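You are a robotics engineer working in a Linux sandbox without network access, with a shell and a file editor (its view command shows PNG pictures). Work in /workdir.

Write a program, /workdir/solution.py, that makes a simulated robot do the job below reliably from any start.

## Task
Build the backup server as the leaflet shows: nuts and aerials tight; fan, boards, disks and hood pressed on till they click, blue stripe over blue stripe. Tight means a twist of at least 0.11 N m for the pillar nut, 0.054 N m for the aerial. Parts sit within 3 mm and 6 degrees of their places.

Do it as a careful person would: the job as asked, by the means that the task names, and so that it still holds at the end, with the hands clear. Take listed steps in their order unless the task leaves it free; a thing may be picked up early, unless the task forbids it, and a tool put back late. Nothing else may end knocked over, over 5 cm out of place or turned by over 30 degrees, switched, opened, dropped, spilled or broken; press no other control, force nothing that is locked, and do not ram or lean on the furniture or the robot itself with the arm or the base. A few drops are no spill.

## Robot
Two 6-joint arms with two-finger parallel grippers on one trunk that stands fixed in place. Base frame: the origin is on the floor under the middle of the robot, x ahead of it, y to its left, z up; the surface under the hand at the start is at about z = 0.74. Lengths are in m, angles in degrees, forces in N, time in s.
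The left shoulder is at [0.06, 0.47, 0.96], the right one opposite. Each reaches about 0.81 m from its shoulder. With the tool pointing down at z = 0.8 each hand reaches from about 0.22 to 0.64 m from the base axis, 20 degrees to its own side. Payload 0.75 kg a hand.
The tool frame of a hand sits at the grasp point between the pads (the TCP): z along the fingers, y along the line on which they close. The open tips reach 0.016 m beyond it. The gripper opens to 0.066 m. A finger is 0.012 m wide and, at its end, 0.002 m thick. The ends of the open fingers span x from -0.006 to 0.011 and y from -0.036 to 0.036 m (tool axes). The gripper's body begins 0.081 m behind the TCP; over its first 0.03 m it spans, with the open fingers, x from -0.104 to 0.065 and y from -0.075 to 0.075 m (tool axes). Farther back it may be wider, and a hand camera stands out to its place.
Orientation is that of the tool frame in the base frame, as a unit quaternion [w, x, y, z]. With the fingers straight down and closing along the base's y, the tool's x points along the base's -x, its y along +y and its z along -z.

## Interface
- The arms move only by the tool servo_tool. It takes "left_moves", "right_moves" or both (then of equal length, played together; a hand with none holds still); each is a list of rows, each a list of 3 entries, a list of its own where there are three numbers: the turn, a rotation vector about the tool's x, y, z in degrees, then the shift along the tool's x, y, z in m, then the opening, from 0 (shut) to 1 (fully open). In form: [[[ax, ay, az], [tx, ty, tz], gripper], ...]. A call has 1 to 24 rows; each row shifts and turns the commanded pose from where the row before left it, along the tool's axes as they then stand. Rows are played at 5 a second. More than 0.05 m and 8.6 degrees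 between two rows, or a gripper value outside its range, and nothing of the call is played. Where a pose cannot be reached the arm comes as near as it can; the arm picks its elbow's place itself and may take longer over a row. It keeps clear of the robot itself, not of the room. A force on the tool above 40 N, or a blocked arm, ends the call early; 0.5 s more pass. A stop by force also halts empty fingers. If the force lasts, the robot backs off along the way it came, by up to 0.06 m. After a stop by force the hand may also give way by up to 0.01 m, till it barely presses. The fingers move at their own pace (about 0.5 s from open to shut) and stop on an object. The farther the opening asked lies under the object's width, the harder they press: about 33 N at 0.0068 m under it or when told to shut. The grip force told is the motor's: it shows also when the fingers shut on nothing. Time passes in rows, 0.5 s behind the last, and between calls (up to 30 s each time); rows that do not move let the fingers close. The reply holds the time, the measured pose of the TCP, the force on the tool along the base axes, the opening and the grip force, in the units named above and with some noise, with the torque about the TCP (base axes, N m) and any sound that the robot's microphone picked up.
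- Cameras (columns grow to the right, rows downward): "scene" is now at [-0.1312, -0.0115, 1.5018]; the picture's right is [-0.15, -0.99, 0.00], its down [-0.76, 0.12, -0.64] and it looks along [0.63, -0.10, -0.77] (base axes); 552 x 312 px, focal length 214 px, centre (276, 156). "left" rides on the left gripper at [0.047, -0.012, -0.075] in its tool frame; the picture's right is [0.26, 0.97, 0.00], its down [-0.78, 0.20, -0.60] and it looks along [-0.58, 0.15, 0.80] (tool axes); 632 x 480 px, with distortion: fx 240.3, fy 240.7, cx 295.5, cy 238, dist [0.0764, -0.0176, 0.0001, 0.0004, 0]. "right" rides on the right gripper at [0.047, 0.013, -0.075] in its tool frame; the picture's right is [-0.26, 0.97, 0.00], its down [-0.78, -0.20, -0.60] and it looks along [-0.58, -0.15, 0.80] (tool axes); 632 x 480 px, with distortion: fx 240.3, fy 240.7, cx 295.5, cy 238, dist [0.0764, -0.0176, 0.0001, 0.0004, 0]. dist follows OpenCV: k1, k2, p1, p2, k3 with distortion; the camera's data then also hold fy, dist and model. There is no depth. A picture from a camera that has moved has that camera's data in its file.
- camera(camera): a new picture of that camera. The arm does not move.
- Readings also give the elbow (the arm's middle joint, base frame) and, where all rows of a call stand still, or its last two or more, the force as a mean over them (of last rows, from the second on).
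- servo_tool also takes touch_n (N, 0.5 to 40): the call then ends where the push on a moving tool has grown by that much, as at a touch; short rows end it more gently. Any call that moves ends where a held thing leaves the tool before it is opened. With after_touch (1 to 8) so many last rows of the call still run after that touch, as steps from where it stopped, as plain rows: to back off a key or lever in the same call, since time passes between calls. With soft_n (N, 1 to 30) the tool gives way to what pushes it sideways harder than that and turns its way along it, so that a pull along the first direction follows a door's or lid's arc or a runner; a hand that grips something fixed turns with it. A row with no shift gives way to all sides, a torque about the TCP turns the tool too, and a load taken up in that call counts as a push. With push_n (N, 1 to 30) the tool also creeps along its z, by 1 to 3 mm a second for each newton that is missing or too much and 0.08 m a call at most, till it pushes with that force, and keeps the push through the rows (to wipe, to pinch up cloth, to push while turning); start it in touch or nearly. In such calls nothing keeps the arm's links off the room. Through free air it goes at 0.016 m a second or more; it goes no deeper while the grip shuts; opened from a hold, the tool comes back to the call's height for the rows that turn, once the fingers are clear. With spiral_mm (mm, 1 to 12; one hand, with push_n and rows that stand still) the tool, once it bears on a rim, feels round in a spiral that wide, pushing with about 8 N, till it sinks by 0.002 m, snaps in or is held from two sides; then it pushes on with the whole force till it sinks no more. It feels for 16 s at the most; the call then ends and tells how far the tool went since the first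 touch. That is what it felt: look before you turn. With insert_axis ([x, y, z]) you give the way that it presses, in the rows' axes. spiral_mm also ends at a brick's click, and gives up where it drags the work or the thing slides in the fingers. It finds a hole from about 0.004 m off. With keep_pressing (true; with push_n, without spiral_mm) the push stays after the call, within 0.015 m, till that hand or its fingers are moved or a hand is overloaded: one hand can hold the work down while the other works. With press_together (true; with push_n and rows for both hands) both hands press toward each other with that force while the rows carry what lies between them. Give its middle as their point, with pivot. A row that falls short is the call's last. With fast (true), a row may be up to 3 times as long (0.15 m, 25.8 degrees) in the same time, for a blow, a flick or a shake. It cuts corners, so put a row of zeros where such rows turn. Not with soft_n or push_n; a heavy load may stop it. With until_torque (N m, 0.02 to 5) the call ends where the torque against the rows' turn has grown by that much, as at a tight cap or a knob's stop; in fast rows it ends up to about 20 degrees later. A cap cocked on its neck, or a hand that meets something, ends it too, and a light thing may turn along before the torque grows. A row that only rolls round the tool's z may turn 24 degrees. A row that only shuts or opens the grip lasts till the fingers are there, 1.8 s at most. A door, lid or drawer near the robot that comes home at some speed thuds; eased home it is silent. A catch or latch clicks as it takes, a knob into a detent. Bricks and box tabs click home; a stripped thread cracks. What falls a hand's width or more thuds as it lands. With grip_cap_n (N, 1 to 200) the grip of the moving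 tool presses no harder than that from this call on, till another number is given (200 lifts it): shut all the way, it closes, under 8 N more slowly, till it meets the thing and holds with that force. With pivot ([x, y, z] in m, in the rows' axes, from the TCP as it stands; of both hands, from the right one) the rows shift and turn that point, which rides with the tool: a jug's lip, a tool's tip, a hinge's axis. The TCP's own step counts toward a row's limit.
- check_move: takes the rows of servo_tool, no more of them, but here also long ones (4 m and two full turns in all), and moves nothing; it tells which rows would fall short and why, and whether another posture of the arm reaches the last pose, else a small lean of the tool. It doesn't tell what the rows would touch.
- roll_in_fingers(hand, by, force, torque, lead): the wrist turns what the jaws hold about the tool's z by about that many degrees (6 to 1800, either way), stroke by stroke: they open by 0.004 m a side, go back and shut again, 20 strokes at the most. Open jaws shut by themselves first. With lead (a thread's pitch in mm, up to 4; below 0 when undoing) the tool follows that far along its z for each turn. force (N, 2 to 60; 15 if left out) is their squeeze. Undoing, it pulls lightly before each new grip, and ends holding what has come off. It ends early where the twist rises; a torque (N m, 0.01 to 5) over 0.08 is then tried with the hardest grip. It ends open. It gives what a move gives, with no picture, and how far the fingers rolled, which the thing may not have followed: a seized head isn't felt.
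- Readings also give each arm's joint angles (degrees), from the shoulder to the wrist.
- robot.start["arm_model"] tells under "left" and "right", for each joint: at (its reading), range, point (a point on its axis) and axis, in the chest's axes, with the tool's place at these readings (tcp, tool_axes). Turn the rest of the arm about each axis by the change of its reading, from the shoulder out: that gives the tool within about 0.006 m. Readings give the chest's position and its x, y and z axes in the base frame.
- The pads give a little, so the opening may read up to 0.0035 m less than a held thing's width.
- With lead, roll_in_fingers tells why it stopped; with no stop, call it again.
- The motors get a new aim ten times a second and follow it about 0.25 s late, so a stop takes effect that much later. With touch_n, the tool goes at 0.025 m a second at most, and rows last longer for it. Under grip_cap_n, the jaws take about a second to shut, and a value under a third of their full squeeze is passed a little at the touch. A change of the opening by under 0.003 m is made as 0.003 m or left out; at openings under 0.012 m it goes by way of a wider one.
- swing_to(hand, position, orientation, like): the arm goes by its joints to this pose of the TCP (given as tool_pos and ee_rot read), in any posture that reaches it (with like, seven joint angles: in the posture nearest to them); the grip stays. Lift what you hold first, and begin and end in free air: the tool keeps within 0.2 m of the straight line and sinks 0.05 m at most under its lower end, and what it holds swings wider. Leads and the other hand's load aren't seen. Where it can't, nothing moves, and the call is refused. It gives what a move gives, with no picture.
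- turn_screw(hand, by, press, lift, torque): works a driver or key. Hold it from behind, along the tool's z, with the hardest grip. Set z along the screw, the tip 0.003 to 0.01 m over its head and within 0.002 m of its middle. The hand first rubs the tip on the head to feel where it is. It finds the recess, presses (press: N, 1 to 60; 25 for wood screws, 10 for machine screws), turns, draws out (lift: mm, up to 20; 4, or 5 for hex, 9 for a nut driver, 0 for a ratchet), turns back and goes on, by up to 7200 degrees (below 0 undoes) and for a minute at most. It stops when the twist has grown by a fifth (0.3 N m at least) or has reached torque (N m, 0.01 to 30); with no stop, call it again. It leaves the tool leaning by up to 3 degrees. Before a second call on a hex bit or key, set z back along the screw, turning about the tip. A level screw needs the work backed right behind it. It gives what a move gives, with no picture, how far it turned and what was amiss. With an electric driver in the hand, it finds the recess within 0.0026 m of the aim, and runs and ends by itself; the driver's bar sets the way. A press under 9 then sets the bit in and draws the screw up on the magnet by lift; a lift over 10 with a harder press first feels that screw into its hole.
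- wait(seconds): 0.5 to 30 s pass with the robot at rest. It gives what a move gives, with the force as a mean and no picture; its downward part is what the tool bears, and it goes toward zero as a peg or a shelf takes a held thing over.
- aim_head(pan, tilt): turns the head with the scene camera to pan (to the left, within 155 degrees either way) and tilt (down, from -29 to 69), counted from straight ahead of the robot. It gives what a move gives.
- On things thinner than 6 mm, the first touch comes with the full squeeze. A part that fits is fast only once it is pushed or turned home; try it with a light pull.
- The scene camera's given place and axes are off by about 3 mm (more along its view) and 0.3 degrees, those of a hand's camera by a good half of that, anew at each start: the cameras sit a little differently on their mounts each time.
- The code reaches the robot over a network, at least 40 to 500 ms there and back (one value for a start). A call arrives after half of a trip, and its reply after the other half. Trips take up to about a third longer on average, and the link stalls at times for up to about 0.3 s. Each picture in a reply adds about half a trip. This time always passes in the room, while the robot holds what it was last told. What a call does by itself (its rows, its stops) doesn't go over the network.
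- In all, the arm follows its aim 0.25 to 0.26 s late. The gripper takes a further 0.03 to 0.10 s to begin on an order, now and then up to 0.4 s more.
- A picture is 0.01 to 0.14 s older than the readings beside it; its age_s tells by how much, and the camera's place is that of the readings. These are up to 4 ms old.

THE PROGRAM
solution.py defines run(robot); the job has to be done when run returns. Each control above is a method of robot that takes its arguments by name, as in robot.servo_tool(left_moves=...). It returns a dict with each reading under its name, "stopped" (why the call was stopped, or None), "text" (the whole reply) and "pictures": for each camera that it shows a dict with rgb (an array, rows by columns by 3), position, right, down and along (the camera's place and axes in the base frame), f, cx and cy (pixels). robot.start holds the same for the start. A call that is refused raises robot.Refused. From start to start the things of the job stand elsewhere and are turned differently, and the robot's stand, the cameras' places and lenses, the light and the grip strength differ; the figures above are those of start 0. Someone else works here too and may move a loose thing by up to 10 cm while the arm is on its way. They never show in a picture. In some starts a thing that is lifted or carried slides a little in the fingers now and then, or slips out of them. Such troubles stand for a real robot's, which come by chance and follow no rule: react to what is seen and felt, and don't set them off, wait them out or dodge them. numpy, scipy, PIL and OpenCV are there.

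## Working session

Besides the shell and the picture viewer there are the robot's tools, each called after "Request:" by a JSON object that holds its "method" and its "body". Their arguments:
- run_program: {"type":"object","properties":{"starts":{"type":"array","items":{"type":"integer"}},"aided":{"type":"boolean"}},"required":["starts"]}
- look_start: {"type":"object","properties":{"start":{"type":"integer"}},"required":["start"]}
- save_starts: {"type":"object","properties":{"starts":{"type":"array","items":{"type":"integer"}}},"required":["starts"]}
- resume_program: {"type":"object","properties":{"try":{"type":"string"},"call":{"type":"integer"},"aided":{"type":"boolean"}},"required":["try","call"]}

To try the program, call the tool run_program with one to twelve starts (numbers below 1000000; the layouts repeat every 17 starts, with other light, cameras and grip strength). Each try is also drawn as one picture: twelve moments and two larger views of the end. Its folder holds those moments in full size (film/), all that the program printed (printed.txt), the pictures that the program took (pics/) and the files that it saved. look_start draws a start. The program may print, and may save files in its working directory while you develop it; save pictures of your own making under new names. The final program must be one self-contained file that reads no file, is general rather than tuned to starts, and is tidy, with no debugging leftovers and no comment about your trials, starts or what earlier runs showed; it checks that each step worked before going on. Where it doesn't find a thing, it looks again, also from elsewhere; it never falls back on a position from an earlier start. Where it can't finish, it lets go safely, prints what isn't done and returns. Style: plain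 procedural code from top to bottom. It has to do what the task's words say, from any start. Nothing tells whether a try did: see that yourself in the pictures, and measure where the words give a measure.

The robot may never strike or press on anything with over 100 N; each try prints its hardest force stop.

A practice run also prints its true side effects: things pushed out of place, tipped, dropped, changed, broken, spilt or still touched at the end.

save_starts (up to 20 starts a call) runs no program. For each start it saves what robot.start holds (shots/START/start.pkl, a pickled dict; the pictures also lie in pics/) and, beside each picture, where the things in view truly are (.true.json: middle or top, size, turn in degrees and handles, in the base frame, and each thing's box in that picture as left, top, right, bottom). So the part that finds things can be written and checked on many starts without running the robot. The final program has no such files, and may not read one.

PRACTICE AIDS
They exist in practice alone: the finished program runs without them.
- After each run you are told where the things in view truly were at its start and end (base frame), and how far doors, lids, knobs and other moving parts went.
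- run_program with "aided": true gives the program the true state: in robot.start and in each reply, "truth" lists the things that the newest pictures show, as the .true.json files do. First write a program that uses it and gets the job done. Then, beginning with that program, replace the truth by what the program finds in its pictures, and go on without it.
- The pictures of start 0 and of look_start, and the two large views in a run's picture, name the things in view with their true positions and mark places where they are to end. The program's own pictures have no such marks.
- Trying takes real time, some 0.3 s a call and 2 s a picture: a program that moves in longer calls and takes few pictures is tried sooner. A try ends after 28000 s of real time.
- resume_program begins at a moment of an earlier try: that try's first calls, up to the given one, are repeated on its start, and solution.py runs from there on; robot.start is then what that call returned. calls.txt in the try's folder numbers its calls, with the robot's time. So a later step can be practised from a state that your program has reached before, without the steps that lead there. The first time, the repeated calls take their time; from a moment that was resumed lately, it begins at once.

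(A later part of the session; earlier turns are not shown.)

```bash
cd /workdir && ls runs 2>/dev/null | tail -20; cat lg.sh; for r in 042_start1 042_start2; do echo == $r; ./lg.sh $r 0 2000 2>/dev/null | grep -A14 "line_up" | grep -E "push to|line_up|BUILT" | head -60; done
```

```text
036_start11
037_start11
038_start11
039_start11
040_start11
041_start11
042_start0
042_start1
042_start2
042_start3
043_start1
043_start2
043_start3
043_start5
044_start1
045_start1
045_start2
045_start3
045_start5
046_start1
#!/bin/bash
# lg.sh RUN from to [all]
f=$(ls -d runs/$1*)/log.txt
if [ -z "$4" ]; then
awk -F'[][]' -v a=$2 -v b=$3 '$2>=a && $2<=b' $f | grep -v "see .* True share 0.[5-9].*surprise [0-2]" | grep -v "let_go\|next_hop\|plan_case_path \.\|step_back\|  roll " | sed 's/  */ /g; s/array(//g' | cut -c1-150
else awk -F'[][]' -v a=$2 -v b=$3 '$2>=a && $2<=b' $f | sed 's/  */ /g; s/array(//g' | cut -c1-150; fi
== 042_start1
[169] line_up left [-33 0 17 0 0] 0.006
[177] line_up done 21s [ 1. 0.2 -0.8 0.5 -1.1 0.1]
[178] push to 0.0 2N -> [ 0.2 -0.5 1.1] [ 0. -0.1 -0.3] F [-2.3 2.1 8.1] T [-0.03 -0.04 0.07] w 36.4 sq 31
[179] push to 0.0 5N -> [ 0.1 -0.2 0.9] [ 0.3 0.4 -0.8] F [-0.8 0.2 12.4] T [-0.12 -0.12 0. ] w 36.4 sq 31
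[183] BUILT processor True calls 164 real 390 true [0.387, 0.099, 0.76] yaw -112.0 tilt 0 est-true [ 4. -1. -0.]
[192] line_up left [-33 0 22 0 0] 0.013999999999999999
[197] line_up done 14s [-1. 0.1 -0.9 0. 0.2 -0.2]
[198] push to 8.0 2N -> [-0.9 -1.2 4.6] [-0.4 0.3 0.1] F [ 0.4 -1.3 1.5] T [ 0.04 -0.04 0.05] w 45.0 sq 31
[199] push to 0.0 3N -> [-1.3 -0.6 -0.7] [-0.2 0.1 0.2] F [ 2.3 -2.6 8.7] T [ 0.14 0.25 -0.02] w 45.0 sq 31
[200] push to 0.0 5N -> [-0.9 -0.9 -0.1] [ 0.3 0.1 -0.1] F [ 2.2 -1.8 -1.8] T [-0.02 -0.09 0.07] w 45.0 sq 30
[204] BUILT heat sink True calls 21 real 44 true [0.387, 0.099, 0.775] yaw -112.0 tilt 0 est-true [ 4. -1. 0.]
[244] line_up left [-33 -44 26 180 0] 0.01
[253] line_up done 24s [-1.1 -0.1 -1.6 -0.1 0.7 0. ]
[254] push to 4.0 2N -> [-0.1 -0.4 3.9] [ 0.1 0. -0.1] F [-0.7 1.2 5. ] T [ 0.06 -0.12 0.03] w 14.4 sq 31
[363] line_up left [-33 44 26 45 0] 0.01
[371] line_up done 20s [-0.7 -0.1 2.1 -0.2 1.3 -0. ]
[372] push to 4.0 2N -> [0.2 0.6 4.6] [ 0.1 -0.1 -0. ] F [ 1.7 -2.7 9.7] T [ 0.15 0.14 -0.07] w 14.8 sq 31
[460] line_up left [ 0 0 22 0 0] 0.0066
[466] line_up done 17s [ 0. -0. 0.5 -0.2 0. 0.1]
[467] push to 0.6 2N -> [ 0. -0.5 1.2] [ 0.3 0.1 -0.3] F [-1.8 3.3 3.6] T [-0.05 0.04 0.01] w 45.0 sq 31
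[468] push to 0.0 9N -> [ 0.2 -0.3 1. ] [-0. -0.3 0.1] F [-1.6 1.7 11.5] T [ 0.09 0.14 -0.1 ] w 45.0 sq 32
[469] push to 0.0 14N -> [ 0.3 -0.1 0.8] [ 0.2 0.1 -0.2] F [ 0.8 0.3 18.7] T [0.11 0.17 0.02] w 45.0 sq 31
[470] push to 0.0 19N -> [-0.4 -0.3 0.1] [-0. -0.2 -0.1] F [ 2.6 -2.4 22.1] T [ 0.2 -0.07 -0.29] w 45.0 sq 31
[474] BUILT fan True calls 26 real 56 true [0.382, 0.112, 0.79] yaw 70.0 tilt 0 est-true [ 3. -2. 0.]
[485] line_up left [-68 -55 12 0 0] 0.0101
[490] line_up done 14s [-0.9 -0. 0.6 0. -0.3 0. ]
[491] push to 4.1 2N -> [-0.1 -0.3 4.1] [-0.1 0. -0.1] F [-4.2 4.6 5.9] T [ 0.05 0.09 -0.01] w 2.9 sq 31
[492] push to 0.0 3N -> [ 0. -0.4 2.1] [ 0.2 -0.1 -0.1] F [ 0.6 0.1 10.2] T [0. 0.08 0. ] w 2.9 sq 31
[493] push to 0.0 9N -> [-0. -0.3 -1.2] [-0.1 0. -0. ] F [-0.9 2.8 7.4] T [ 0.01 0.04 -0.01] w 2.9 sq 31
[497] BUILT wireless card True calls 23 real 53 true [0.343, 0.163, 0.768] yaw -110.0 tilt 1 est-true [ 3. -1. 1.]
[508] line_up left [-79 0 12 0 0] 0.0101
[516] line_up done 23s [ 1.3 -0. -0.6 -0. 0.2 0. ]
[517] push to 4.1 2N -> [-0.1 -0.5 4.9] [0.1 0. 0. ] F [ 0.7 -1.4 5.3] T [ 0.02 0. -0.09] w 2.9 sq 31
[518] push to 0.0 3N -> [-0.1 -0.2 3.5] [ 0. -0. 0.1] F [-2.6 2. 10.4] T [0.14 0.02 0.01] w 2.9 sq 31
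[519] push to 0.0 3N -> [-0.3 -0.2 2.7] [ 0.1 -0. 0.1] F [-1.8 2.5 10.6] T [0.07 0.04 0.02] w 2.9 sq 31
[520] push to 0.0 3N -> [-0.2 -0.1 2.5] [0. 0. 0.1] F [-6.5 5.7 11. ] T [-0.02 -0.11 0.01] w 2.9 sq 31
[521] push to 0.0 5N -> [-0.2 -0.2 2.3] [0. 0.1 0.1] F [-2.2 2.7 13.5] T [ 0.06 -0.04 0. ] w 2.9 sq 31
[522] push to 0.0 9N -> [-0.2 -0.4 -1.3] [-0.1 -0.3 0.5] F [-0.3 -0.3 10.7] T [-0.07 0.01 -0.05] w 2.9 sq 31
[526] BUILT memory 1 True calls 29 real 78 true [0.398, 0.155, 0.767] yaw -109.0 tilt 0 est-true [ 4. -1. 1.]
[537] line_up left [13 0 12 0 0] 0.0101
[544] line_up done 21s [ 0.5 -0. 0.2 -0. 0.1 0. ]
[545] push to 4.1 2N -> [-0.2 0. 4.6] [-0.2 0.2 0. ] F [-3.8 4. 6.4] T [ 0.09 0.01 -0.01] w 2.9 sq 31
[546] push to 0.0 3N -> [-0.2 -0.1 1.9] [-0. 0.1 0. ] F [-3.9 5.1 11.4] T [-0.07 -0.15 -0.01] w 2.9 sq 31
[547] push to 0.0 9N -> [-0.4 -0.1 -1.2] [-0.1 -0. 0.2] F [-0.3 0.4 11.5] T [-0.09 -0.1 -0.03] w 2.9 sq 31
[551] BUILT memory 2 True calls 25 real 58 true [0.367, 0.068, 0.767] yaw -109.0 tilt 0 est-true [ 4. -1. 1.]
[563] line_up left [45 0 12 0 0] 0.0201
[570] line_up done 18s [-1.4 -0. 1.1 0. -0.3 -0. ]
[571] push to 14.1 2N -> [-0.4 1.6 10.8] [ 0.1 -0.1 0.2] F [0.3 0.7 2.1] T [-0.09 -0.15 -0.03] w 8.6 sq 31
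[572] push to 5.8 3N -> [-1. 1.5 0.1] [-0.1 0.1 0.2] F [ 0.6 -0.8 1.2] T [-0.04 -0.06 -0.03] w 8.6 sq 31
[573] push to 0.0 9N -> [-0.3 1.4 -0.6] [ 0. -0.1 0.2] F [ 2.2 -1.8 1.2] T [ 0.01 -0.16 -0.09] w 8.6 sq 31
[574] push to 0.0 14N -> [-0.8 1. -2.2] [-0.6 0.3 0.2] F [-1.5 3.5 17.2] T [ 0.01 0. -0.01] w 8.6 sq 31
[578] BUILT disk 1 True calls 27 real 68 true [0.356, 0.038, 0.787] yaw -110.0 tilt 0 est-true [ 4. -1. 1.]
[592] line_up left [77 0 12 0 0] 0.0201
[600] line_up done 22s [-0.9 -0. 0.8 0. -0.4 0. ]
[601] push to 14.1 2N -> [-0.7 -0.3 6.2] [ 0.1 0.3 -0.2] F [-1.3 2. -0.6] T [-0.34 -0.19 -0.12] w 8.6 sq 31
[602] push to 1.2 3N -> [-0.3 0.1 -0.9] [-0.1 -0. 0.1] F [-1.3 0.6 8.4] T [-0.03 -0.01 -0.13] w 8.6 sq 31
[603] push to 0.0 9N -> [-0.3 0. -0.4] [ 0.4 -0.1 -0. ] F [ 2.9 -4.3 0.1] T [-0.15 -0.09 -0.07] w 8.6 sq 31
[604] push to 0.0 14N -> [ 0.3 0.5 -0.9] [-0.5 -0.1 0.2] F [-4. 5.2 16.2] T [ 0.05 -0.18 -0.07] w 8.6 sq 31
[605] push to 0.0 19N -> [-0.2 -0.2 -0.8] [ 0.2 -0.2 -0.1] F [ 4.3 -4.9 9.3] T [-0.19 -0.17 -0.1 ] w 8.6 sq 31
[606] push to 0.0 24N -> [ 0.2 -0.9 -2. ] [-0.8 -0. 0.4] F [-0.7 0.7 25.5] T [ 0.03 -0.16 -0.12] w 8.6 sq 31
== 042_start2
[164] line_up left [-33 0 17 0 0] 0.006
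[171] line_up done 25s [ 1.9 0.2 1.2 0. -5.3 -0. ]
[172] push to 0.0 2N -> [-0.5 0.1 -1.1] [-0.2 0.1 0.1] F [-0.3 0.1 7.5] T [-0.02 0.08 -0.03] w 36.4 sq 30
[173] push to 0.0 5N -> [-1. 0. -1.1] [-0.1 0.2 0.1] F [-0.6 3.5 5.3] T [-0.07 -0.07 -0.09] w 36.4 sq 30
[177] BUILT processor True calls 158 real 356 true [0.431, 0.084, 0.76] yaw 34.0 tilt 0 est-true [ 2. 1. -0.]
[188] line_up left [-33 0 22 180 0] 0.013999999999999999
[197] line_up done 26s [-0.4 0. -1.3 -0.1 -0.3 0. ]
[198] push to 8.0 2N -> [-0.6 0.4 4.7] [-0. -0. 0.] F [-1.5 3.2 1.2] T [-0.16 -0.13 0.05] w 45.2 sq 29
[199] push to 0.0 3N -> [-0.5 0.3 -0.3] [-0.1 -0. -0.1] F [ 1.2 -0.4 8.6] T [-0.05 -0.01 -0.02] w 45.2 sq 30
[200] push to 0.0 5N -> [-0.6 0.7 -0.2] [ 0. 0.1 -0.1] F [ 6.5 -5.3 -1. ] T [ 0.08 -0.01 -0.1 ] w 45.2 sq 30
[204] BUILT heat sink True calls 27 real 66 true [0.43, 0.084, 0.775] yaw 33.0 tilt 0 est-true [3. 0. 0.]
[214] line_up left [ -33 -44 26 -105 0] 0.01
[220] line_up done 19s [-0.4 -0.2 1.2 -0.3 1.2 -0. ]
[221] push to 4.0 2N -> [ 0.4 -0.3 5.8] [-0.1 -0. 0.1] F [ 4.4 -4.1 11. ] T [0.18 0.12 0.01] w 14.6 sq 30
[223] push to 4.0 2N -> [-1.3 1.4 5.7] [-0.1 0.2 -0.1] F [ 6.7 -7.8 0.9] T [0.14 0.12 0.01] w 14.6 sq 30
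[335] line_up left [ -33 44 26 -105 0] 0.01
[343] line_up done 24s [-1.7 -0. 1.5 0. 2. -0. ]
[344] push to 4.0 2N -> [0. 0.7 3.8] [-0.3 0. 0.2] F [-1.1 1.2 5.5] T [ 0.03 -0.19 0.06] w 14.6 sq 30
[433] line_up left [ 0 0 22 0 0] 0.0066
[441] line_up done 17s [ 0.1 0. -0.5 0.1 -0.5 -0.1]
[442] push to 0.6 2N -> [-0.1 0.7 1.1] [ 0.2 -0.1 0.1] F [ 0.5 -0.4 9.9] T [0.15 0.12 0.06] w 44.9 sq 30
[443] push to 0.0 9N -> [0. 1.1 1.1] [-0. -0. -0.1] F [-0.3 2.9 12.7] T [0.06 0.05 0.05] w 44.9 sq 30
[444] push to 0.0 14N -> [-0.4 0.5 0.1] [ 0.2 -0.1 0.1] F [ 2.6 -1.7 20.5] T [ 0.2 0.19 -0.01] w 44.9 sq 30
[448] BUILT fan True calls 30 real 49 true [0.416, 0.098, 0.79] yaw 115.0 tilt 0 est-true [2. 1. 0.]
[459] line_up left [-68 -55 12 0 0] 0.0101
[469] line_up done 29s [-0.1 0. 0.8 0. 0.1 -0. ]
[470] push to 4.1 2N -> [ 0.8 -3.3 6.9] [-0.7 -0.2 -0.2] F [ 1.2 -3.2 9.9] T [0.12 0.16 0.03] w 3.1 sq 30
[472] push to 4.1 2N -> [0. 2.1 7. ] [-0.1 -0.2 -0.2] F [ 1.1 -0.5 10.6] T [0.16 0.09 0.05] w 3.1 sq 30
[480] push to 4.1 2N -> [ 1.1 -1.4 4.7] [-0.5 -0. -0.3] F [-1.7 2.1 5.9] T [-0.09 -0.08 0. ] w 3.1 sq 30
[481] push to 0.0 3N -> [ 0.9 -1.5 1. ] [-0. -0.1 0.4] F [-3.7 6.8 4.4] T [-0.1 -0.12 -0.08] w 3.1 sq 30
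[485] BUILT wireless card True calls 37 real 98 true [0.41, 0.033, 0.769] yaw 26.0 tilt 2 est-true [ 1. 1. -0.]
[495] line_up left [-79 0 12 0 0] 0.0101
[502] line_up done 21s [ 0.2 -0. -0.5 0. 0.1 -0. ]
[503] push to 4.1 2N -> [ 0.6 -0.2 8. ] [ 0.1 0.1 -0.1] F [-3.2 4.3 9.4] T [0.17 0.13 0.06] w 3.1 sq 30
[505] push to 4.1 2N -> [0.5 0.2 7. ] [-0.3 -0. -0.1] F [0.4 0.3 9.2] T [ 0.05 0.07 -0.04] w 3.1 sq 29
[511] push to 4.1 2N -> [-0.2 -0.3 6.9] [-0.3 -0. -0.2] F [ 1.7 -1.1 10.2] T [ 0.08 0.09 -0.04] w 3.1 sq 30
[513] push to 4.1 2N -> [-0.2 -0.2 7.4] [-0.1 0.1 0.1] F [ 0.1 1.1 10.2] T [ 0.1 0.07 -0.05] w 3.1 sq 30
[515] push to 4.1 2N -> [-0.1 -0.2 6.1] [-0.4 -0.1 -0.2] F [ 2.6 -2. 12.3] T [0.11 0.04 0.03] w 3.1 sq 30
[517] push to 4.1 2N -> [-0.2 0.1 7.7] [ 0. 0.1 -0.1] F [-4.4 3.5 9.6] T [0.09 0.13 0.06] w 3.1 sq 29
[523] push to 4.1 2N -> [-0.7 -0.9 6.1] [-0.3 0.3 0.1] F [-3.6 2.1 9.3] T [-0.22 -0.07 -0.09] w 3.1 sq 30
[525] push to 4.1 2N -> [-0.5 -0.5 7.7] [ 0.2 0.1 -0.2] F [-5. 6.7 10.6] T [0.11 0.15 0. ] w 3.1 sq 30
[539] line_up left [-79 0 12 0 0] 0.0101
[545] line_up done 13s [ 0.2 -0. -0.5 0. 0.1 -0. ]
[546] push to 4.1 2N -> [ 0.5 -0.5 7.6] [-0.2 -0. -0.4] F [-5. 6. 9.6] T [0.07 0.08 0.08] w 3.1 sq 30
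[548] push to 4.1 2N -> [ 0.6 -0.4 7.5] [-0.5 -0.1 0. ] F [ 0.3 -0.8 11.2] T [ 0.11 0.06 -0.03] w 3.1 sq 30
[554] push to 4.1 2N -> [ 0.2 -0.5 6.4] [-0.2 -0.1 -0.2] F [-1. -0.7 9.7] T [ 0.15 0.12 -0.02] w 3.1 sq 30
[556] push to 4.1 2N -> [ 0. -0.2 7.6] [-0.6 -0. 0.1] F [ 0.7 -0.8 8.1] T [ 0.1 0.06 -0.01] w 3.1 sq 30
[558] push to 4.1 2N -> [-0.1 -0.3 6.5] [-0.2 -0.2 -0.2] F [ 1. -0.7 10.2] T [0.14 0.08 0.02] w 3.1 sq 30
[560] push to 4.1 2N -> [-0.1 -0.2 7.1] [-0.2 0. -0.1] F [-2.4 2.3 9. ] T [-0.05 -0.01 -0.02] w 3.1 sq 30
[566] push to 4.1 2N -> [-0. -0.6 7.5] [-0.6 0.2 0.2] F [-2. 0.2 9.3] T [0.07 0.05 0.02] w 3.1 sq 30
[568] push to 4.1 2N -> [-0.5 -0.5 6.6] [-0.3 0.1 0.2] F [-1.4 3.9 7.3] T [-0.09 -0.04 -0.06] w 3.1 sq 30
[582] line_up left [-79 0 12 0 0] 0.0101
[587] line_up done 12s [ 0.2 -0. -0.5 0. 0.1 -0. ]
[588] push to 4.1 2N -> [ 0.2 -0.6 7.1] [-0.3 -0. -0. ] F [-1.5 2.7 8.5] T [-0.07 -0.01 0.07] w 3.1 sq 30
[590] push to 4.1 2N -> [ 0.6 -0.3 6.9] [-0.3 -0.1 -0.2] F [-1. 0.4 11.3] T [ 0.15 0.08 -0.09] w 3.1 sq 30
[596] push to 4.1 2N -> [ 0.3 -2.2 7.2] [-0.7 -0.1 -0.3] F [ 0.7 -1.1 9.3] T [-0.17 -0.01 -0.01] w 3.1 sq 30
[598] push to 4.1 2N -> [ 0.4 -0.4 6.2] [-0.5 -0. 0.3] F [-0.7 -2.2 7.6] T [0.07 0.11 0.08] w 3.1 sq 30
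[600] push to 4.1 2N -> [ 0.3 -1.5 6.8] [-0.6 -0.1 -0.2] F [ 1. -1.2 8.5] T [0.08 0.12 0.07] w 3.1 sq 30
[602] push to 4.1 2N -> [ 0.4 -1.2 7. ] [-0.6 0. -0.1] F [-1.5 -0.2 7.8] T [ 0.05 0.06 -0.03] w 3.1 sq 30
[608] push to 4.1 2N -> [ 0. -1.1 5.6] [-0.5 -0.1 -0. ] F [ 1.6 -3.1 8.9] T [ 0. 0.06 -0.04] w 3.1 sq 30
```

```bash
cd /workdir && cat src/25_parts.py src/35_world.py
```

```text
# ---------------------------------------------------------------- the parts, in mm, from the middle of their underside

SIDES = (-1, 1)


def case_solids():
    solids = block(0, 0, 98.5, 73.5, 2.3, 8.7, "black") + fence(0, 0, 94.6, 69.6, 2.2, 8.7, 21.3, "black")
    solids += block(0, 0, 92.4, 67.4, 8, 12.3, "board", 0) + block(0, -73.5, 30, 0.2, 5, 8.5, "blue")
    solids += block(-33, 0, 22.15, 22.15, 12.3, 16.9, "black") + block(-33, 0, 15.15, 15.15, 16.8, 17, "gold")
    for i in SIDES:
        for j in SIDES:
            solids += block(-33 + i * 20.9, j * 16.2, 1.25, 6, 17, 19.9, "black", 0)
            solids += block(-33 + i * 16.2, j * 20.9, 6, 1.25, 17, 19.9, "black", 0)
        solids += rod(-33, i * 44, 4.3, 12.3, 21.6, "brass", 0) + rod(-33, i * 44, 1.6, 21.6, 32.6, "steel")
    solids += fence(-68.1, -55, 17.85, 4.85, 2.55, 12.3, 19.5, "blue")
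    for memory, disk in ((-79, 45), (13, 77)):
        solids += fence(memory, 0, 4.8, 37.7, 2.5, 12.3, 19.5, "white") + fence(disk, 0, 7.85, 53.2, 2.5, 12.3, 29.5, "black")
    return solids


def hood_solids():
    solids = block(0, 0, 98.5, 73.5, 0, 86, "hood") + block(0, 0, 39.15, 7.1, 86, 103.4, "grey")
    for i in SIDES:
        solids += rod(i * 75, 52, 5, 86, 88.9, "brass", 0.4) + rod(i * 75, 52, 2.7, 88.9, 94.9, "brass")
    for x in np.linspace(-81.8, -16.75, 16):
        solids += block(x, -38.5, 1.05, 20.85, 86, 86.05, "grey", 0.25)
    return solids


def sink_solids():
    solids = block(0, 0, 23.2, 23.8, 0, 22, "fins")
    for x in np.linspace(-22.3, 22.3, 13):
        solids += block(x, 0, 0.9, 23.8, 22, 22.3, "steel", 0.15)
    for j in SIDES:
        solids += block(0, j * 24.7, 23, 0.8, 22.3, 25.9, "steel") + block(0, j * 37.6, 7.65, 14, 0, 4, "steel")
        solids += rod(0, j * 44, 2.85, 4, 4.05, "grey")
    return solids


def card_holder_solids():
    solids = block(0, 0, 45, 132.5, 0, 14, "wood") + fence(0, -112.6, 20, 6.6, 4, 14, 20.6, "wood")
    for i in SIDES:
        solids += fence(i * 22.2, -49.2, 6.6, 40.15, 4, 14, 20.6, "wood") + fence(i * 22.2, 68.3, 9.5, 55.1, 4, 14, 27.3, "wood")
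    return solids


def peg_holder_solids():
    return (block(0, 0, 115, 25, 0, 14, "wood") + block(-87, 0, 12, 12, 14, 22, "wood", 0)
            + [s for x in (-39.5, 5.5, 50.5, 95.5) for s in rod(x, 0, 1.7, 14, 22, "wood", 0)])


def memory_solids():
    return block(0, 0, 0.85, 35, 0, 30, "green") + [s for y in (-25.7, -8.57, 8.57, 25.7)
                                                    for s in block(0, y, 2.1, 6.45, 7.2, 26.9, "chip")]


SHAPES = {kind: make_shape(solids) for kind, solids in {
    "case": case_solids(),
    "hood": hood_solids(),
    "heat sink": sink_solids(),
    "card holder": card_holder_solids(),
    "peg holder": peg_holder_solids(),
    "memory": memory_solids(),
    "processor": block(0, 0, 19, 19, 0.4, 1, "board") + block(0, 0, 16, 16, 1, 4.7, "lid"),
    "fan": block(0, 0, 23, 23, 0, 12, "grey") + rod(0, 0, 20.9, 12, 12.05, "red", 0.5),
    "nut": rod(0, 0, 4.5, 0.2, 22.5, "brass") + rod(0, 0, 7.4, 22.5, 33.6, "brass"),
    "wireless card": block(0, 0, 15, 0.8, 0, 32, "azure") + block(0, 0, 11.2, 1.8, 7, 28.5, "steel"),
    "disk": block(0, 0, 5, 50, 0, 70, "steel") + block(0, 0, 5.05, 40.5, 52.7, 64.1, "red", 0.5),
    "aerial": rod(0, 0, 6.8, 0, 20.5, "black") + rod(0, 0, 6.25, 20.5, 84.3, "black", taper=0.63),
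}.items()}


def at(x, y, z):
    return shift(x * MM, y * MM, z * MM)


# Where the holders keep their parts, and where the leaflet puts each part: (on what, where).
STORES = {
    "processor": ("peg holder", at(-87.3, 0, 21.2)),
    "aerial 1": ("peg holder", at(50.5, 0, 14)),
    "aerial 2": ("peg holder", at(95.5, 0, 14)),
    "wireless card": ("card holder", at(0, -112.5, 13.6)),
    "memory 1": ("card holder", at(-22.2, -49.1, 13.6)),
    "memory 2": ("card holder", at(22.2, -49.1, 13.6)),
    "disk 1": ("card holder", at(-22.2, 68.5, 13.4)),
    "disk 2": ("card holder", at(22.2, 68.5, 13.4)),
}
SEATS = {
    "processor": ("case", at(-33, 0, 17)),
    "heat sink": ("case", at(-33, 0, 22)),
    "nut 1": ("case", at(-33, -44, 26)),
    "nut 2": ("case", at(-33, 44, 26)),
    "fan": ("heat sink", at(0, 0, 22.3)),
    "wireless card": ("case", at(-68.05, -55, 12.4)),
    "memory 1": ("case", at(-79, 0, 12.4)),
    "memory 2": ("case", at(13, 0, 12.4)),
    "disk 1": ("case", at(45, 0, 12.4)),
    "disk 2": ("case", at(77, 0, 12.4)),
    "hood": ("case", at(0, 0, 8.7)),
    "aerial 1": ("hood", at(-75, 52, 88.9)),
    "aerial 2": ("hood", at(75, 52, 88.9)),
}
RODS = ("nut", "aerial")
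EDGE_ON = ("wireless card", "memory", "disk", "case")
HOLDERS = ("card holder", "peg holder")
LARGE = ("case", "hood") + HOLDERS
THINGS = ("case",) + HOLDERS + tuple(SEATS)


def kind_of(name):
    return name.rstrip(" 12")


def shape_of(name):
    return SHAPES[kind_of(name)]


# ---------------------------------------------------------------- what is known of the room

# Hands, cameras and things hang in one tree of frames. One Kalman filter holds the doubt about all of them,
# and about the offsets of the joints, by which a hand truly lies some degrees from where it is read.

MOUNTS = {"left": from_twist(np.array([0.04705, -0.01249, -0.07465, -0.54422, -0.41868, 1.26413])),
          "right": from_twist(np.array([0.04719, 0.01224, -0.07577, -0.44837, -0.58196, 1.75971]))}
STATES = [hand + part for hand in HANDS for part in ("", " joints", " camera")] + list(THINGS)
SLOT = {name: slice(6 * i, 6 * i + 6) for i, name in enumerate(STATES)}
DOUBT = np.zeros((6 * len(STATES), 6 * len(STATES)))
NODES = {}


def spread(shifts, turns):
    """The covariance of a twist, from its deviations in mm and degrees."""
    return np.diag(np.r_[np.ones(3) * shifts * MM, np.ones(3) * turns * DEG] ** 2)


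def spread_about(centre, shifts, turns):
    """The same, where the deviations are given along and about the axes of the frame `centre`."""
    return adjoint(centre) @ spread(shifts, turns) @ adjoint(centre).T


WOBBLE = spread(0.9, 0.3)
MOUNT_DOUBT = spread((1.2, 1.2, 2.3), 0.22)
OFFSETS_DOUBT = np.diag((np.array([1.2, 0.5, 0.5, 2.5, 2.0, 2.5]) * DEG) ** 2)


def note(name, parent, pose, doubt):
    """Starts afresh with a thing that lies at `pose` in its parent's frame."""
    NODES[name] = dict(parent=parent, pose=pose)
    DOUBT[SLOT[name]] = DOUBT[:, SLOT[name]] = 0
    loosen(name, doubt)


def loosen(name, doubt):
    DOUBT[SLOT[name], SLOT[name]] += doubt


def pose_of(name):
    if name is None:
        return np.eye(4)
    node = NODES[name]
    if name in HANDS:
        return tool_pose(name, node["joints"] + node["offsets"]) @ node["pose"]
    return pose_of(node["parent"]) @ node["pose"]


def between(base, name):
    return inverse(pose_of(base)) @ pose_of(name)


def sway(name):
    """How the filter's states move a frame, as a twist in that frame."""
    slope = np.zeros((6, len(DOUBT)))
    if name is None:
        return slope
    node = NODES[name]
    if name in HANDS:
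        slope[:, SLOT[name + " joints"]] = np.kron(np.eye(2), pose_of(name)[:3, :3].T) @ jacobian(name, node["joints"] + node["offsets"])
    else:
        slope = adjoint(inverse(node["pose"])) @ sway(node["parent"])
    slope[:, SLOT[name]] += np.eye(6)
    return slope


def sway_between(base, name):
    return sway(name) - adjoint(between(name, base)) @ sway(base)


def doubt_between(base, name):
    slope = sway_between(base, name)
    return slope @ DOUBT @ slope.T


def learn(base, name, told, pull):
    """Takes in a measure of one frame from another: its information matrix, and that times the twist measured."""
    slope = sway_between(base, name)
    gain = DOUBT @ slope.T @ np.linalg.inv(np.eye(6) + told @ slope @ DOUBT @ slope.T)
    change = gain @ pull
    DOUBT[:] -= gain @ told @ slope @ DOUBT
    DOUBT[:] = (DOUBT + DOUBT.T) / 2
    for key, node in NODES.items():
        node["pose"] = node["pose"] @ from_twist(change[SLOT[key]])
    for hand in HANDS:
        NODES[hand]["offsets"] += change[SLOT[hand + " joints"]]


def insist(base, name, pose, doubt):
    """Takes in that a thing lies at `pose` in the frame of `base`, give or take `doubt`."""
    told = np.linalg.inv(doubt)
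    learn(base, name, told, told @ to_twist(between(name, base) @ pose))


def attach(name, parent):
    """From now on the thing moves with this parent."""
    change = np.eye(len(DOUBT))
    change[SLOT[name]] = sway_between(parent, name)
    DOUBT[:] = change @ DOUBT @ change.T
    NODES[name].update(pose=between(parent, name), parent=parent)


def reframe(name, offset):
    """Moves a thing's frame by this offset, with its doubt."""
    change = np.eye(len(DOUBT))
    change[SLOT[name], SLOT[name]] = adjoint(inverse(offset))
    DOUBT[:] = change @ DOUBT @ change.T
    NODES[name]["pose"] = NODES[name]["pose"] @ offset


def rides_on(name, base):
    return name == base or (name in NODES and rides_on(NODES[name]["parent"], base))


def root_of(name):
    """The thing that this one rides on and that itself stands on the table or is in a hand."""
    parent = NODES[name]["parent"]
    return root_of(parent) if parent in THINGS else name


def in_place(name):
    return name in NODES and NODES[name]["parent"] == SEATS[name][0]


def held_by(hand):
    return next((name for name in THINGS if name in NODES and NODES[name]["parent"] == hand), None)


def holder_of(name):
    return next((hand for hand in HANDS if held_by(hand) == name), None)


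def other(hand):
    return HANDS[1 - HANDS.index(hand)]


def stand_at(hand, joints):
    """Notes new joint readings. The farther the hand has gone, the less its small stray is still the same."""
    node = NODES[hand]
    gone = norm(to_twist(inverse(tool_pose(hand, node["joints"])) @ tool_pose(hand, joints)) * (1, 1, 1, 0.12, 0.12, 0.12))
    kept = np.exp(-(gone / 0.2) ** 1.5)
    DOUBT[SLOT[hand]] *= kept
    DOUBT[:, SLOT[hand]] *= kept
    loosen(hand, (1 - kept ** 2) * WOBBLE)
    node.update(joints=joints, pose=from_twist(kept * to_twist(node["pose"])))


def readings_for(hand, pose):
    """The joint readings at which the hand truly has this pose (or these poses)."""
    return joints_for(hand, pose @ inverse(NODES[hand]["pose"])) - NODES[hand]["offsets"]


def note_hands():
    NODES.clear()
    for hand in HANDS:
        note(hand, None, np.eye(4), WOBBLE)
        note(hand + " camera", hand, MOUNTS[hand], MOUNT_DOUBT)
        NODES[hand].update(joints=np.zeros(6), offsets=np.zeros(6))
        DOUBT[SLOT[hand + " joints"]] = DOUBT[:, SLOT[hand + " joints"]] = 0
        loosen(hand + " joints", OFFSETS_DOUBT)
```

```bash
cd /workdir && ./lg.sh 046 0 2000 | grep -E "push to|line_up|BUILT|pick|Setback|held aerial" | cut -c1-140 | head -120
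```

```text
[659] pick right aerial 1 [ 323 -215 754 -53 0] lean -40 w 10 at [ 0. 0. 55.]
[672] pick done 10s ('F [1.9 1.2 0. ] T [ 0.07 -0.02 0.05] w 8.6 sq 31', [-1.3, 0. , -0.7, -0. , -0. , -0. ]))
[674] held aerial 1 [-1.3 0.2 0.2 0.5 -1. 0.4] true [0.319, -0.215, 0.831] yaw -100.0 tilt 2 est-true [ 4. 0. -1.]
[674] line_up right [-75 52 89 150 0] 0.0098
[677] held aerial 1 [-1.4 0.2 0.3 0.4 -0.8 0.3] true [0.444, 0.129, 0.917] yaw -6.0 tilt 0 est-true [ 3. -2. 1.]
[679] held aerial 1 [-1.5 0.2 0.4 0.4 -0.7 0.3] true [0.445, 0.135, 0.89] yaw -6.0 tilt 0 est-true [ 2. -1. 0.]
[679] line_up done 7s [-1.5 0.2 0.4 0.4 -0.7 0.3]
[680] push to 3.3 0N -> [-5. 1.2 7.6] [ 0.1 -1.2 0.5] F [2.6 5.4 5.2] T [-0.12 0.12 0.01] w 8.6 sq 31
[682] push to 3.3 0N -> [0.8 0.5 7.7] [-0.2 -0.4 0. ] F [ 4.4 6.6 -1.1] T [ 0.06 -0.02 0.08] w 8.6 sq 32
[684] push to 3.3 0N -> [1.9 0.8 7.6] [-0. -0.1 -0.1] F [ 5.9 11. 0.1] T [-0.1 0.04 0.04] w 8.6 sq 31
[685] line_up right [-75 52 89 150 0] 0.0098
[687] held aerial 1 [-1.5 0.2 0.4 0.3 -0.5 0.3] true [0.438, 0.123, 0.919] yaw -6.0 tilt 1 est-true [ 3. -2. 0.]
[689] held aerial 1 [-1.6 0.1 0.4 0.3 -0.4 0.3] true [0.447, 0.134, 0.892] yaw -6.0 tilt 1 est-true [ 2. -1. -0.]
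[693] line_up done 7s [-1.6 0.1 0.4 0.3 -0.4 0.3]
[694] push to 3.3 0N -> [-0.5 1.4 3.6] [ 0.1 -0.4 -0.3] F [1.7 3. 8.2] T [-0.05 0.17 0.02] w 8.6 sq 31
[695] push to 3.6 3N -> [-0. 1.2 3.5] [ 0. 0.2 -0. ] F [-1.7 -1.3 5.9] T [0.11 0.08 0. ] w 8.6 sq 31
[696] push to 10.6 0N -> [-2.4 1.5 17.1] [ 0.2 -0.4 -0. ] F [ 6.1 9.7 -1.8] T [-0.03 0.09 -0.05] w 8.6 sq 31
[698] push to 3.3 0N -> [ 0.2 -1.2 7.7] [ 0.1 -0.5 0.3] F [ 3.6 3.5 -0.8] T [ 0.05 -0.06 0.04] w 8.6 sq 31
[700] push to 3.3 0N -> [-3.4 0.5 7.6] [-0.2 -1.1 0.4] F [-0.1 2.3 6.1] T [-0.08 -0.01 0.02] w 8.6 sq 31
[701] line_up right [-75 52 89 150 0] 0.0098
[703] held aerial 1 [-1.5 0.1 0.5 0.3 -0.4 0.2] true [0.44, 0.124, 0.92] yaw -6.0 tilt 1 est-true [ 3. -1. -0.]
[705] held aerial 1 [-1.5 0.1 0.5 0.3 -0.5 0.2] true [0.444, 0.135, 0.893] yaw -6.0 tilt 1 est-true [ 2. -1. -0.]
[709] line_up done 7s [-1.5 0.1 0.5 0.3 -0.5 0.2]
[710] push to 3.3 0N -> [0.7 0.8 6.1] [ 0. -0.4 0.2] F [ 6.5 12. 0. ] T [-0.03 -0.04 0.05] w 8.6 sq 31
[711] push to 6.1 3N -> [0.3 1.4 3.5] [ 0. 0.2 -0.3] F [2.3 2.8 6.7] T [ 0.01 0.21 -0.06] w 8.6 sq 31
[712] push to 13.1 0N -> [ 0.3 -0.6 16.6] [ 0.2 -0.2 -0.3] F [ 1.7 4.8 -1.3] T [-0.01 0.05 -0.08] w 8.6 sq 31
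[714] push to 3.3 0N -> [0.2 0.2 7.5] [ 0.2 -0.4 0.1] F [ 6.2 11.3 0.2] T [-0.08 0.03 0.06] w 8.6 sq 31
[716] push to 3.3 0N -> [-1.3 0.8 7.9] [ 0. -0.6 0.1] F [ 4.6 6. -0.5] T [-0.09 0.07 0.05] w 8.6 sq 31
[717] line_up right [-75 52 89 150 0] 0.0098
[719] held aerial 1 [-1.7 0.1 0.6 0.3 -0.4 0.2] true [0.443, 0.129, 0.919] yaw -6.0 tilt 1 est-true [ 2. -2. -0.]
[721] held aerial 1 [-1.7 0.1 0.6 0.3 -0.3 0.2] true [0.448, 0.134, 0.892] yaw -6.0 tilt 1 est-true [ 2. -1. -1.]
[725] line_up done 7s [-1.7 0.1 0.6 0.3 -0.3 0.2]
[726] push to 3.3 0N -> [ 0.2 -0.6 7.6] [ 0.1 -0.5 0.1] F [ 6.6 10.9 1.2] T [-0.11 -0.04 0.06] w 8.6 sq 31
[727] push to 7.6 3N -> [ 0.5 -0.4 7.5] [-0.3 0.1 0.3] F [-5.5 -8.4 4.5] T [ 0.03 -0.04 -0.04] w 8.6 sq 31
[728] push to 14.6 0N -> [ 1.5 -1.5 14.8] [ 0.2 0.3 -0.2] F [ 0.4 0.8 -2.4] T [ 0.08 -0.04 0. ] w 8.6 sq 31
[730] push to 3.3 0N -> [1. 3.1 7.2] [ 0.2 -0.5 -0. ] F [ 3.6 7.4 -1.5] T [ 0.03 -0.03 0.05] w 8.6 sq 31
[731] push to 7.2 3N -> [1.8 1.9 3.6] [0. 0.4 0.2] F [-5.1 -7.7 2.2] T [ 0.16 -0.15 -0.05] w 8.6 sq 31
[732] push to 14.2 0N -> [ 1.6 5. 15.1] [ 0.2 0.1 -0.2] F [ 2.9 5.1 -1.4] T [ 0.07 0.07 -0.01] w 8.6 sq 32
[734] push to 3.3 0N -> [-1.1 -2.8 7.9] [ 0.3 -0.5 -0.2] F [ 4.8 5.6 -0.6] T [-0.06 0.01 0.01] w 8.6 sq 31
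[735] push to 7.9 3N -> [-0.8 -3.6 7.4] [ 0. 0.2 -0.2] F [-6. -8.6 3.5] T [ 0.04 -0.06 -0.06] w 8.6 sq 31
[736] push to 14.9 0N -> [-0.5 -2.7 17.6] [ 0.3 -0.1 -0.3] F [-0.9 -0.6 -3.2] T [ 0.07 0. -0.05] w 8.6 sq 31
[737] PRINT Setback with the aerial 1: the aerial 1 does not go in
[742] held aerial 1 [-2.3 0.1 0.5 0.3 0.3 0.3] true [0.523, 0.054, 0.808] yaw 14.0 tilt 1 est-true [ 2. -0. 0.]
[750] pick left case [ 375 79 741 -110 0] lean 0 w 14 at [ 0. 0. 105.]
[764] pick done 13s ('F [ 5.6 -6.1 0.5] T [ 0.31 0.16 -0.07] w 15.5 sq 31', [-1.4, 0. , 3. , -0. , -0.2, -0. ]))
[773] pick left aerial 1 [525 57 740 -45 0] lean -20 w 10 at [ 0. 0. 55.]
[785] pick done 9s ('F [-4.4 4.5 0.8] T [-0.01 -0.01 0.01] w 9.0 sq 31', [ 0.2, -0. , -0.5, 0. , 0. , 0. ]))
[787] held aerial 1 [-0.4 0. -1.8 0.6 0.3 -0.2] true [0.526, 0.055, 0.818] yaw 14.0 tilt 0 est-true [2. 1. 1.]
[787] line_up left [-75 52 89 180 0] 0.0098
[790] held aerial 1 [-0.5 0. -1.9 0.5 0.4 -0.2] true [0.46, 0.114, 0.918] yaw 125.0 tilt 0 est-true [ 2. -1. 0.]
[792] held aerial 1 [-0.5 -0. -1.9 0.5 0.4 -0.2] true [0.46, 0.116, 0.893] yaw 125.0 tilt 0 est-true [ 2. -1. 1.]
[793] line_up done 8s [-0.5 -0. -1.9 0.5 0.4 -0.2]
[794] push to 3.3 0N -> [ 0.4 -0.3 4.7] [ 0.3 -0.3 0.2] F [ 1.2 -1.9 9.3] T [0.06 0.14 0. ] w 9.0 sq 31
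[795] push to 4.7 3N -> [ 0.6 -0.3 4.8] [ 0. -0. -0.] F [ 6.6 -8.8 1.6] T [0.1 0.09 0. ] w 9.0 sq 32
[796] push to 11.7 0N -> [ 1.8 1.5 15.8] [-0.2 0.2 -0. ] F [-0.2 -1. -2.3] T [-0.01 0.01 0.06] w 9.0 sq 31
[798] push to 3.3 0N -> [0.6 2.6 8.6] [-0.5 -0. 0.2] F [ 2.9 -4.4 11.8] T [0.03 0.26 0. ] w 9.0 sq 31
[800] push to 3.3 0N -> [0.7 1.4 8.7] [-0.6 0.1 0. ] F [ 7.4 -8.6 3. ] T [ 0. 0.12 -0.03] w 9.0 sq 31
[801] line_up left [-75 52 89 180 0] 0.0098
[803] held aerial 1 [-0.5 -0. -1.7 0.5 0.1 -0.2] true [0.462, 0.115, 0.925] yaw 127.0 tilt 3 est-true [ 2. -1. 0.]
[805] held aerial 1 [-0.7 -0. -2.1 0.2 -1.6 -0.1] true [0.46, 0.117, 0.893] yaw 128.0 tilt 3 est-true [ 2. -0. 0.]
[809] line_up done 9s [-0.7 -0. -2.1 0.2 -1.6 -0.1]
[810] push to 3.3 0N -> [-0.1 1.2 9. ] [-0.6 0.2 0.4] F [ 4.8 -6. 2.3] T [ 0.13 0.06 -0.04] w 9.0 sq 31
[812] push to 3.3 0N -> [2.2 1.1 9.2] [-0.9 0.4 0. ] F [ 7.3 -7.1 1.6] T [ 0. 0.1 -0.05] w 9.0 sq 32
[814] push to 3.3 0N -> [0.1 1.6 9.2] [-1.1 0.6 -0.2] F [ 1.5 -3.7 -0.5] T [-0.05 -0.06 -0.08] w 9.0 sq 31
[815] line_up left [-75 52 89 180 0] 0.0098
[817] held aerial 1 [-0.7 -0. -2.1 0.2 -1.7 -0.1] true [0.461, 0.115, 0.922] yaw 128.0 tilt 1 est-true [ 3. -0. 1.]
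[819] held aerial 1 [-0.9 -0. -2.2 0.2 -1.5 -0.1] true [0.46, 0.116, 0.894] yaw 128.0 tilt 1 est-true [2. 0. 0.]
[821] line_up done 7s [-0.9 -0. -2.2 0.2 -1.5 -0.1]
[822] push to 3.3 0N -> [-0.5 -1.2 6.7] [-0.5 0.3 -0.1] F [ 5.8 -6.3 -1. ] T [-0.06 0.02 -0.01] w 9.0 sq 31
[823] push to 6.7 3N -> [-0.1 -0.4 5.7] [0.1 0. 0.1] F [-5.2 6.8 2.1] T [-0.02 -0.09 0.03] w 9.0 sq 31
[824] push to 13.7 0N -> [ 1.5 -1. 15.3] [-0.4 0.1 0.1] F [ 0.7 -0.5 -2.8] T [-0.06 -0.04 0.02] w 9.0 sq 31
[826] push to 3.3 0N -> [0.9 1.2 9.6] [-0.7 0.5 -0.1] F [ 6.8 -8.1 1.5] T [-0.01 0.07 -0.02] w 9.0 sq 31
[828] push to 3.3 0N -> [-1.5 -2. 7.1] [-0.2 0.2 -0.2] F [ 6.4 -7.3 -0.3] T [ 0.07 -0.03 -0.07] w 9.0 sq 31
[829] push to 7.1 3N -> [-0.9 -1.5 5.8] [0.2 0.1 0.1] F [-1.6 2.1 3.9] T [ 0.05 0.12 -0.03] w 9.0 sq 31
[830] push to 14.1 0N -> [ 1.3 -1.1 17.6] [-0.2 0. -0. ] F [ 0.4 -1.1 -3. ] T [-0.12 -0.06 0.06] w 9.0 sq 31
[831] line_up left [-75 52 89 180 0] 0.0098
[833] held aerial 1 [-0.9 0. -2.1 0.4 -1.8 -0.1] true [0.461, 0.116, 0.921] yaw 129.0 tilt 2 est-true [ 2. -0. 1.]
[835] held aerial 1 [-0.9 0.1 -2.1 0.5 -1.9 -0.2] true [0.458, 0.119, 0.895] yaw 130.0 tilt 1 est-true [ 2. -1. 1.]
[837] line_up done 6s [-0.9 0.1 -2.1 0.5 -1.9 -0.2]
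[838] push to 3.3 0N -> [-0.4 -0.3 5.8] [-0.5 0.3 0. ] F [ 7.4 -8.3 -0.9] T [0.11 0.07 0. ] w 9.0 sq 31
[839] push to 5.8 3N -> [-0.4 -0.2 5.7] [-0.1 0.1 -0.1] F [-6.2 7.1 3.6] T [-0.14 -0.02 0. ] w 9.0 sq 31
[840] push to 12.8 0N -> [ 0.9 -0.3 9.4] [ 0.1 0.1 -0.2] F [ 2.7 -3.5 -1. ] T [0.05 0.05 0.06] w 9.0 sq 31
[842] push to 3.3 0N -> [-1.5 1.3 9.5] [-0.6 0.2 -0.1] F [-4.5 2.7 7.8] T [-0.04 0.21 -0.05] w 9.0 sq 31
[844] push to 3.3 0N -> [-1.4 -1.6 5.9] [-0.5 0.5 -0.2] F [ 7.4 -8.3 0. ] T [ 0.04 0.13 -0.05] w 9.0 sq 31
[845] push to 5.9 3N -> [-1.5 -1.6 5.9] [-0.1 0.2 0.1] F [-5.4 6.9 1.8] T [-0.09 0.02 0. ] w 9.0 sq 31
[846] push to 12.9 0N -> [-1.3 -1.5 8.8] [ 0.2 -0.2 0.1] F [-4.7 4.7 -0.6] T [-0.05 -0.02 0.04] w 9.0 sq 32
[847] push to 3.4 0N -> [-0.9 -1.6 5.7] [-0.2 0.1 -0.1] F [ 4.5 -5.1 0.4] T [ 0.16 0.06 -0.01] w 9.0 sq 31
[850] pick left aerial 1 [ 460 120 840 -113 0] lean 0 w 9 at [ 0. 0. 68.]
[857] pick done 5s ('F [-2.9 2.5 2.1] T [-0.02 -0.09 0.01] w 8.3 sq 31', [ 0.1, 0. , -1.3, 0. , -0.1, 0. ]))
[912] BUILT aerial 1 True calls 253 real 295 true [0.455, 0.125, 0.882] yaw -27.0 tilt 0 est-true [ 2. -0. -1.]
[912] pick left case [ 383 72 740 -111 0] lean 0 w 14 at [ 0. 0. 105.]
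[921] pick done 10s ('F [ 2.9 -3.4 -0.5] T [ 0.02 -0.26 -0.05] w 15.5 sq 31', [-0.8, -0. , 0.4, -0. , 0. , -0. ]))
[930] pick right aerial 2 [ 316 -259 754 -98 0] lean 0 w 9 at [ 0. 0. 68.]
[940] pick done 9s ('F [ 1.3 -0.5 0.4] T [-0.01 -0.04 0.07] w 7.9 sq 30', [-0.2, 0. , 0.1, -0. , -0.2, -0. ]))
[942] held aerial 2 [-0.3 -0. -0.5 0.4 -0.4 -0. ] true [0.313, -0.258, 0.829] yaw -98.0 tilt 1 est-true [ 3. -2. 0.]
[942] line_up right [ 75 52 89 150 0] 0.0098
[945] held aerial 2 [-0.3 -0. -0.6 0.4 -0.5 -0. ] true [0.387, -0.024, 0.918] yaw 34.0 tilt 1 est-true [ 4. -1. 1.]
[947] held aerial 2 [-0.3 -0. -0.7 0.3 -0.5 -0. ] true [0.388, -0.027, 0.891] yaw 35.0 tilt 1 est-true [ 4. -0. 2.]
[949] line_up done 10s [-0.3 -0. -0.7 0.3 -0.5 -0. ]
[950] push to 3.3 0N -> [-2. 0.6 7.9] [-0.1 -0.5 0.2] F [2.8 1.7 3.3] T [-0.02 -0.07 0.05] w 7.9 sq 31
[952] push to 3.3 0N -> [0.8 0.4 6.1] [ 0.1 -0.4 0.1] F [7.1 8.5 1.3] T [ 0. 0.01 -0.04] w 7.9 sq 31
[954] push to 3.3 0N -> [0.6 0.3 5.9] [-0. -0.3 0.2] F [6.4 8. 2.3] T [-0.05 0.04 0.07] w 7.9 sq 31
[955] push to 5.9 3N -> [1. 0.4 5.8] [ 0.1 -0.1 0. ] F [-2.8 -2.5 2.9] T [ 0.03 0.11 -0.01] w 7.9 sq 31
[956] push to 12.9 0N -> [ 2. -0.5 9.6] [-0. 0.3 0.1] F [-5.9 -6. -1.4] T [ 0.07 -0.03 0. ] w 7.9 sq 31
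[957] line_up right [ 75 52 89 150 0] 0.0098
[959] held aerial 2 [-0.3 -0. -0.8 0.3 -0.8 -0. ] true [0.387, -0.026, 0.917] yaw 34.0 tilt 0 est-true [ 5. -1. 2.]
[961] held aerial 2 [-0.3 -0. -1. 0.3 -0.9 -0. ] true [0.386, -0.026, 0.892] yaw 33.0 tilt 1 est-true [ 4. -1. 1.]
[962] line_up done 5s [-0.3 -0. -1. 0.3 -0.9 -0. ]
[963] push to 3.3 0N -> [-2.9 0.1 9.7] [ 0.3 -0.6 -0.1] F [ 2.6 2.6 13.4] T [-0.2 0.12 -0.01] w 7.9 sq 31
[965] push to 3.3 0N -> [-0.7 -0.1 10.1] [ 0.2 -0.8 -0.1] F [6.7 6.8 3.9] T [-0.03 -0.12 -0.07] w 7.9 sq 31
[967] push to 3.3 0N -> [-0.3 -0.3 10. ] [ 0.4 -0.7 -0.1] F [ 2.7 3.6 12.7] T [-0.17 0.04 -0.05] w 7.9 sq 31
[968] line_up right [ 75 52 89 150 0] 0.0098
[970] held aerial 2 [-0.7 -0. -1.1 0. -2. -0. ] true [0.385, -0.028, 0.916] yaw 33.0 tilt 2 est-true [ 3. -1. 2.]
[972] held aerial 2 [-0.7 -0. -1.2 -0.1 -2.2 -0. ] true [0.385, -0.027, 0.892] yaw 33.0 tilt 0 est-true [ 4. -1. 2.]
[973] line_up done 5s [-0.7 -0. -1.2 -0.1 -2.2 -0. ]
[974] push to 3.3 0N -> [-1.1 2. 6.4] [ 0.1 -0.7 -0.1] F [5.6 8.8 0.8] T [-0.08 0.08 0. ] w 7.9 sq 31
[975] push to 6.4 3N -> [-0.4 1.6 6.2] [-0.1 0.1 -0.1] F [-4.4 -4.2 5.7] T [-0.2 0.05 0. ] w 7.9 sq 31
[976] push to 13.4 0N -> [-1.5 1.6 14.4] [ 0.2 -0.3 -0.1] F [ 0.2 0.8 -2.9] T [ 0.1 0.05 -0.1 ] w 7.9 sq 31
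[978] push to 3.3 0N -> [0.8 1.2 7.7] [ 0.2 -0.8 0. ] F [4.9 7.1 0. ] T [ 0. -0.01 -0.01] w 7.9 sq 30
[980] push to 3.3 0N -> [-0.7 1.3 6.4] [-0. -0.4 -0. ] F [ 1.8 0.3 11.1] T [-0.22 0. 0.03] w 7.9 sq 31
```

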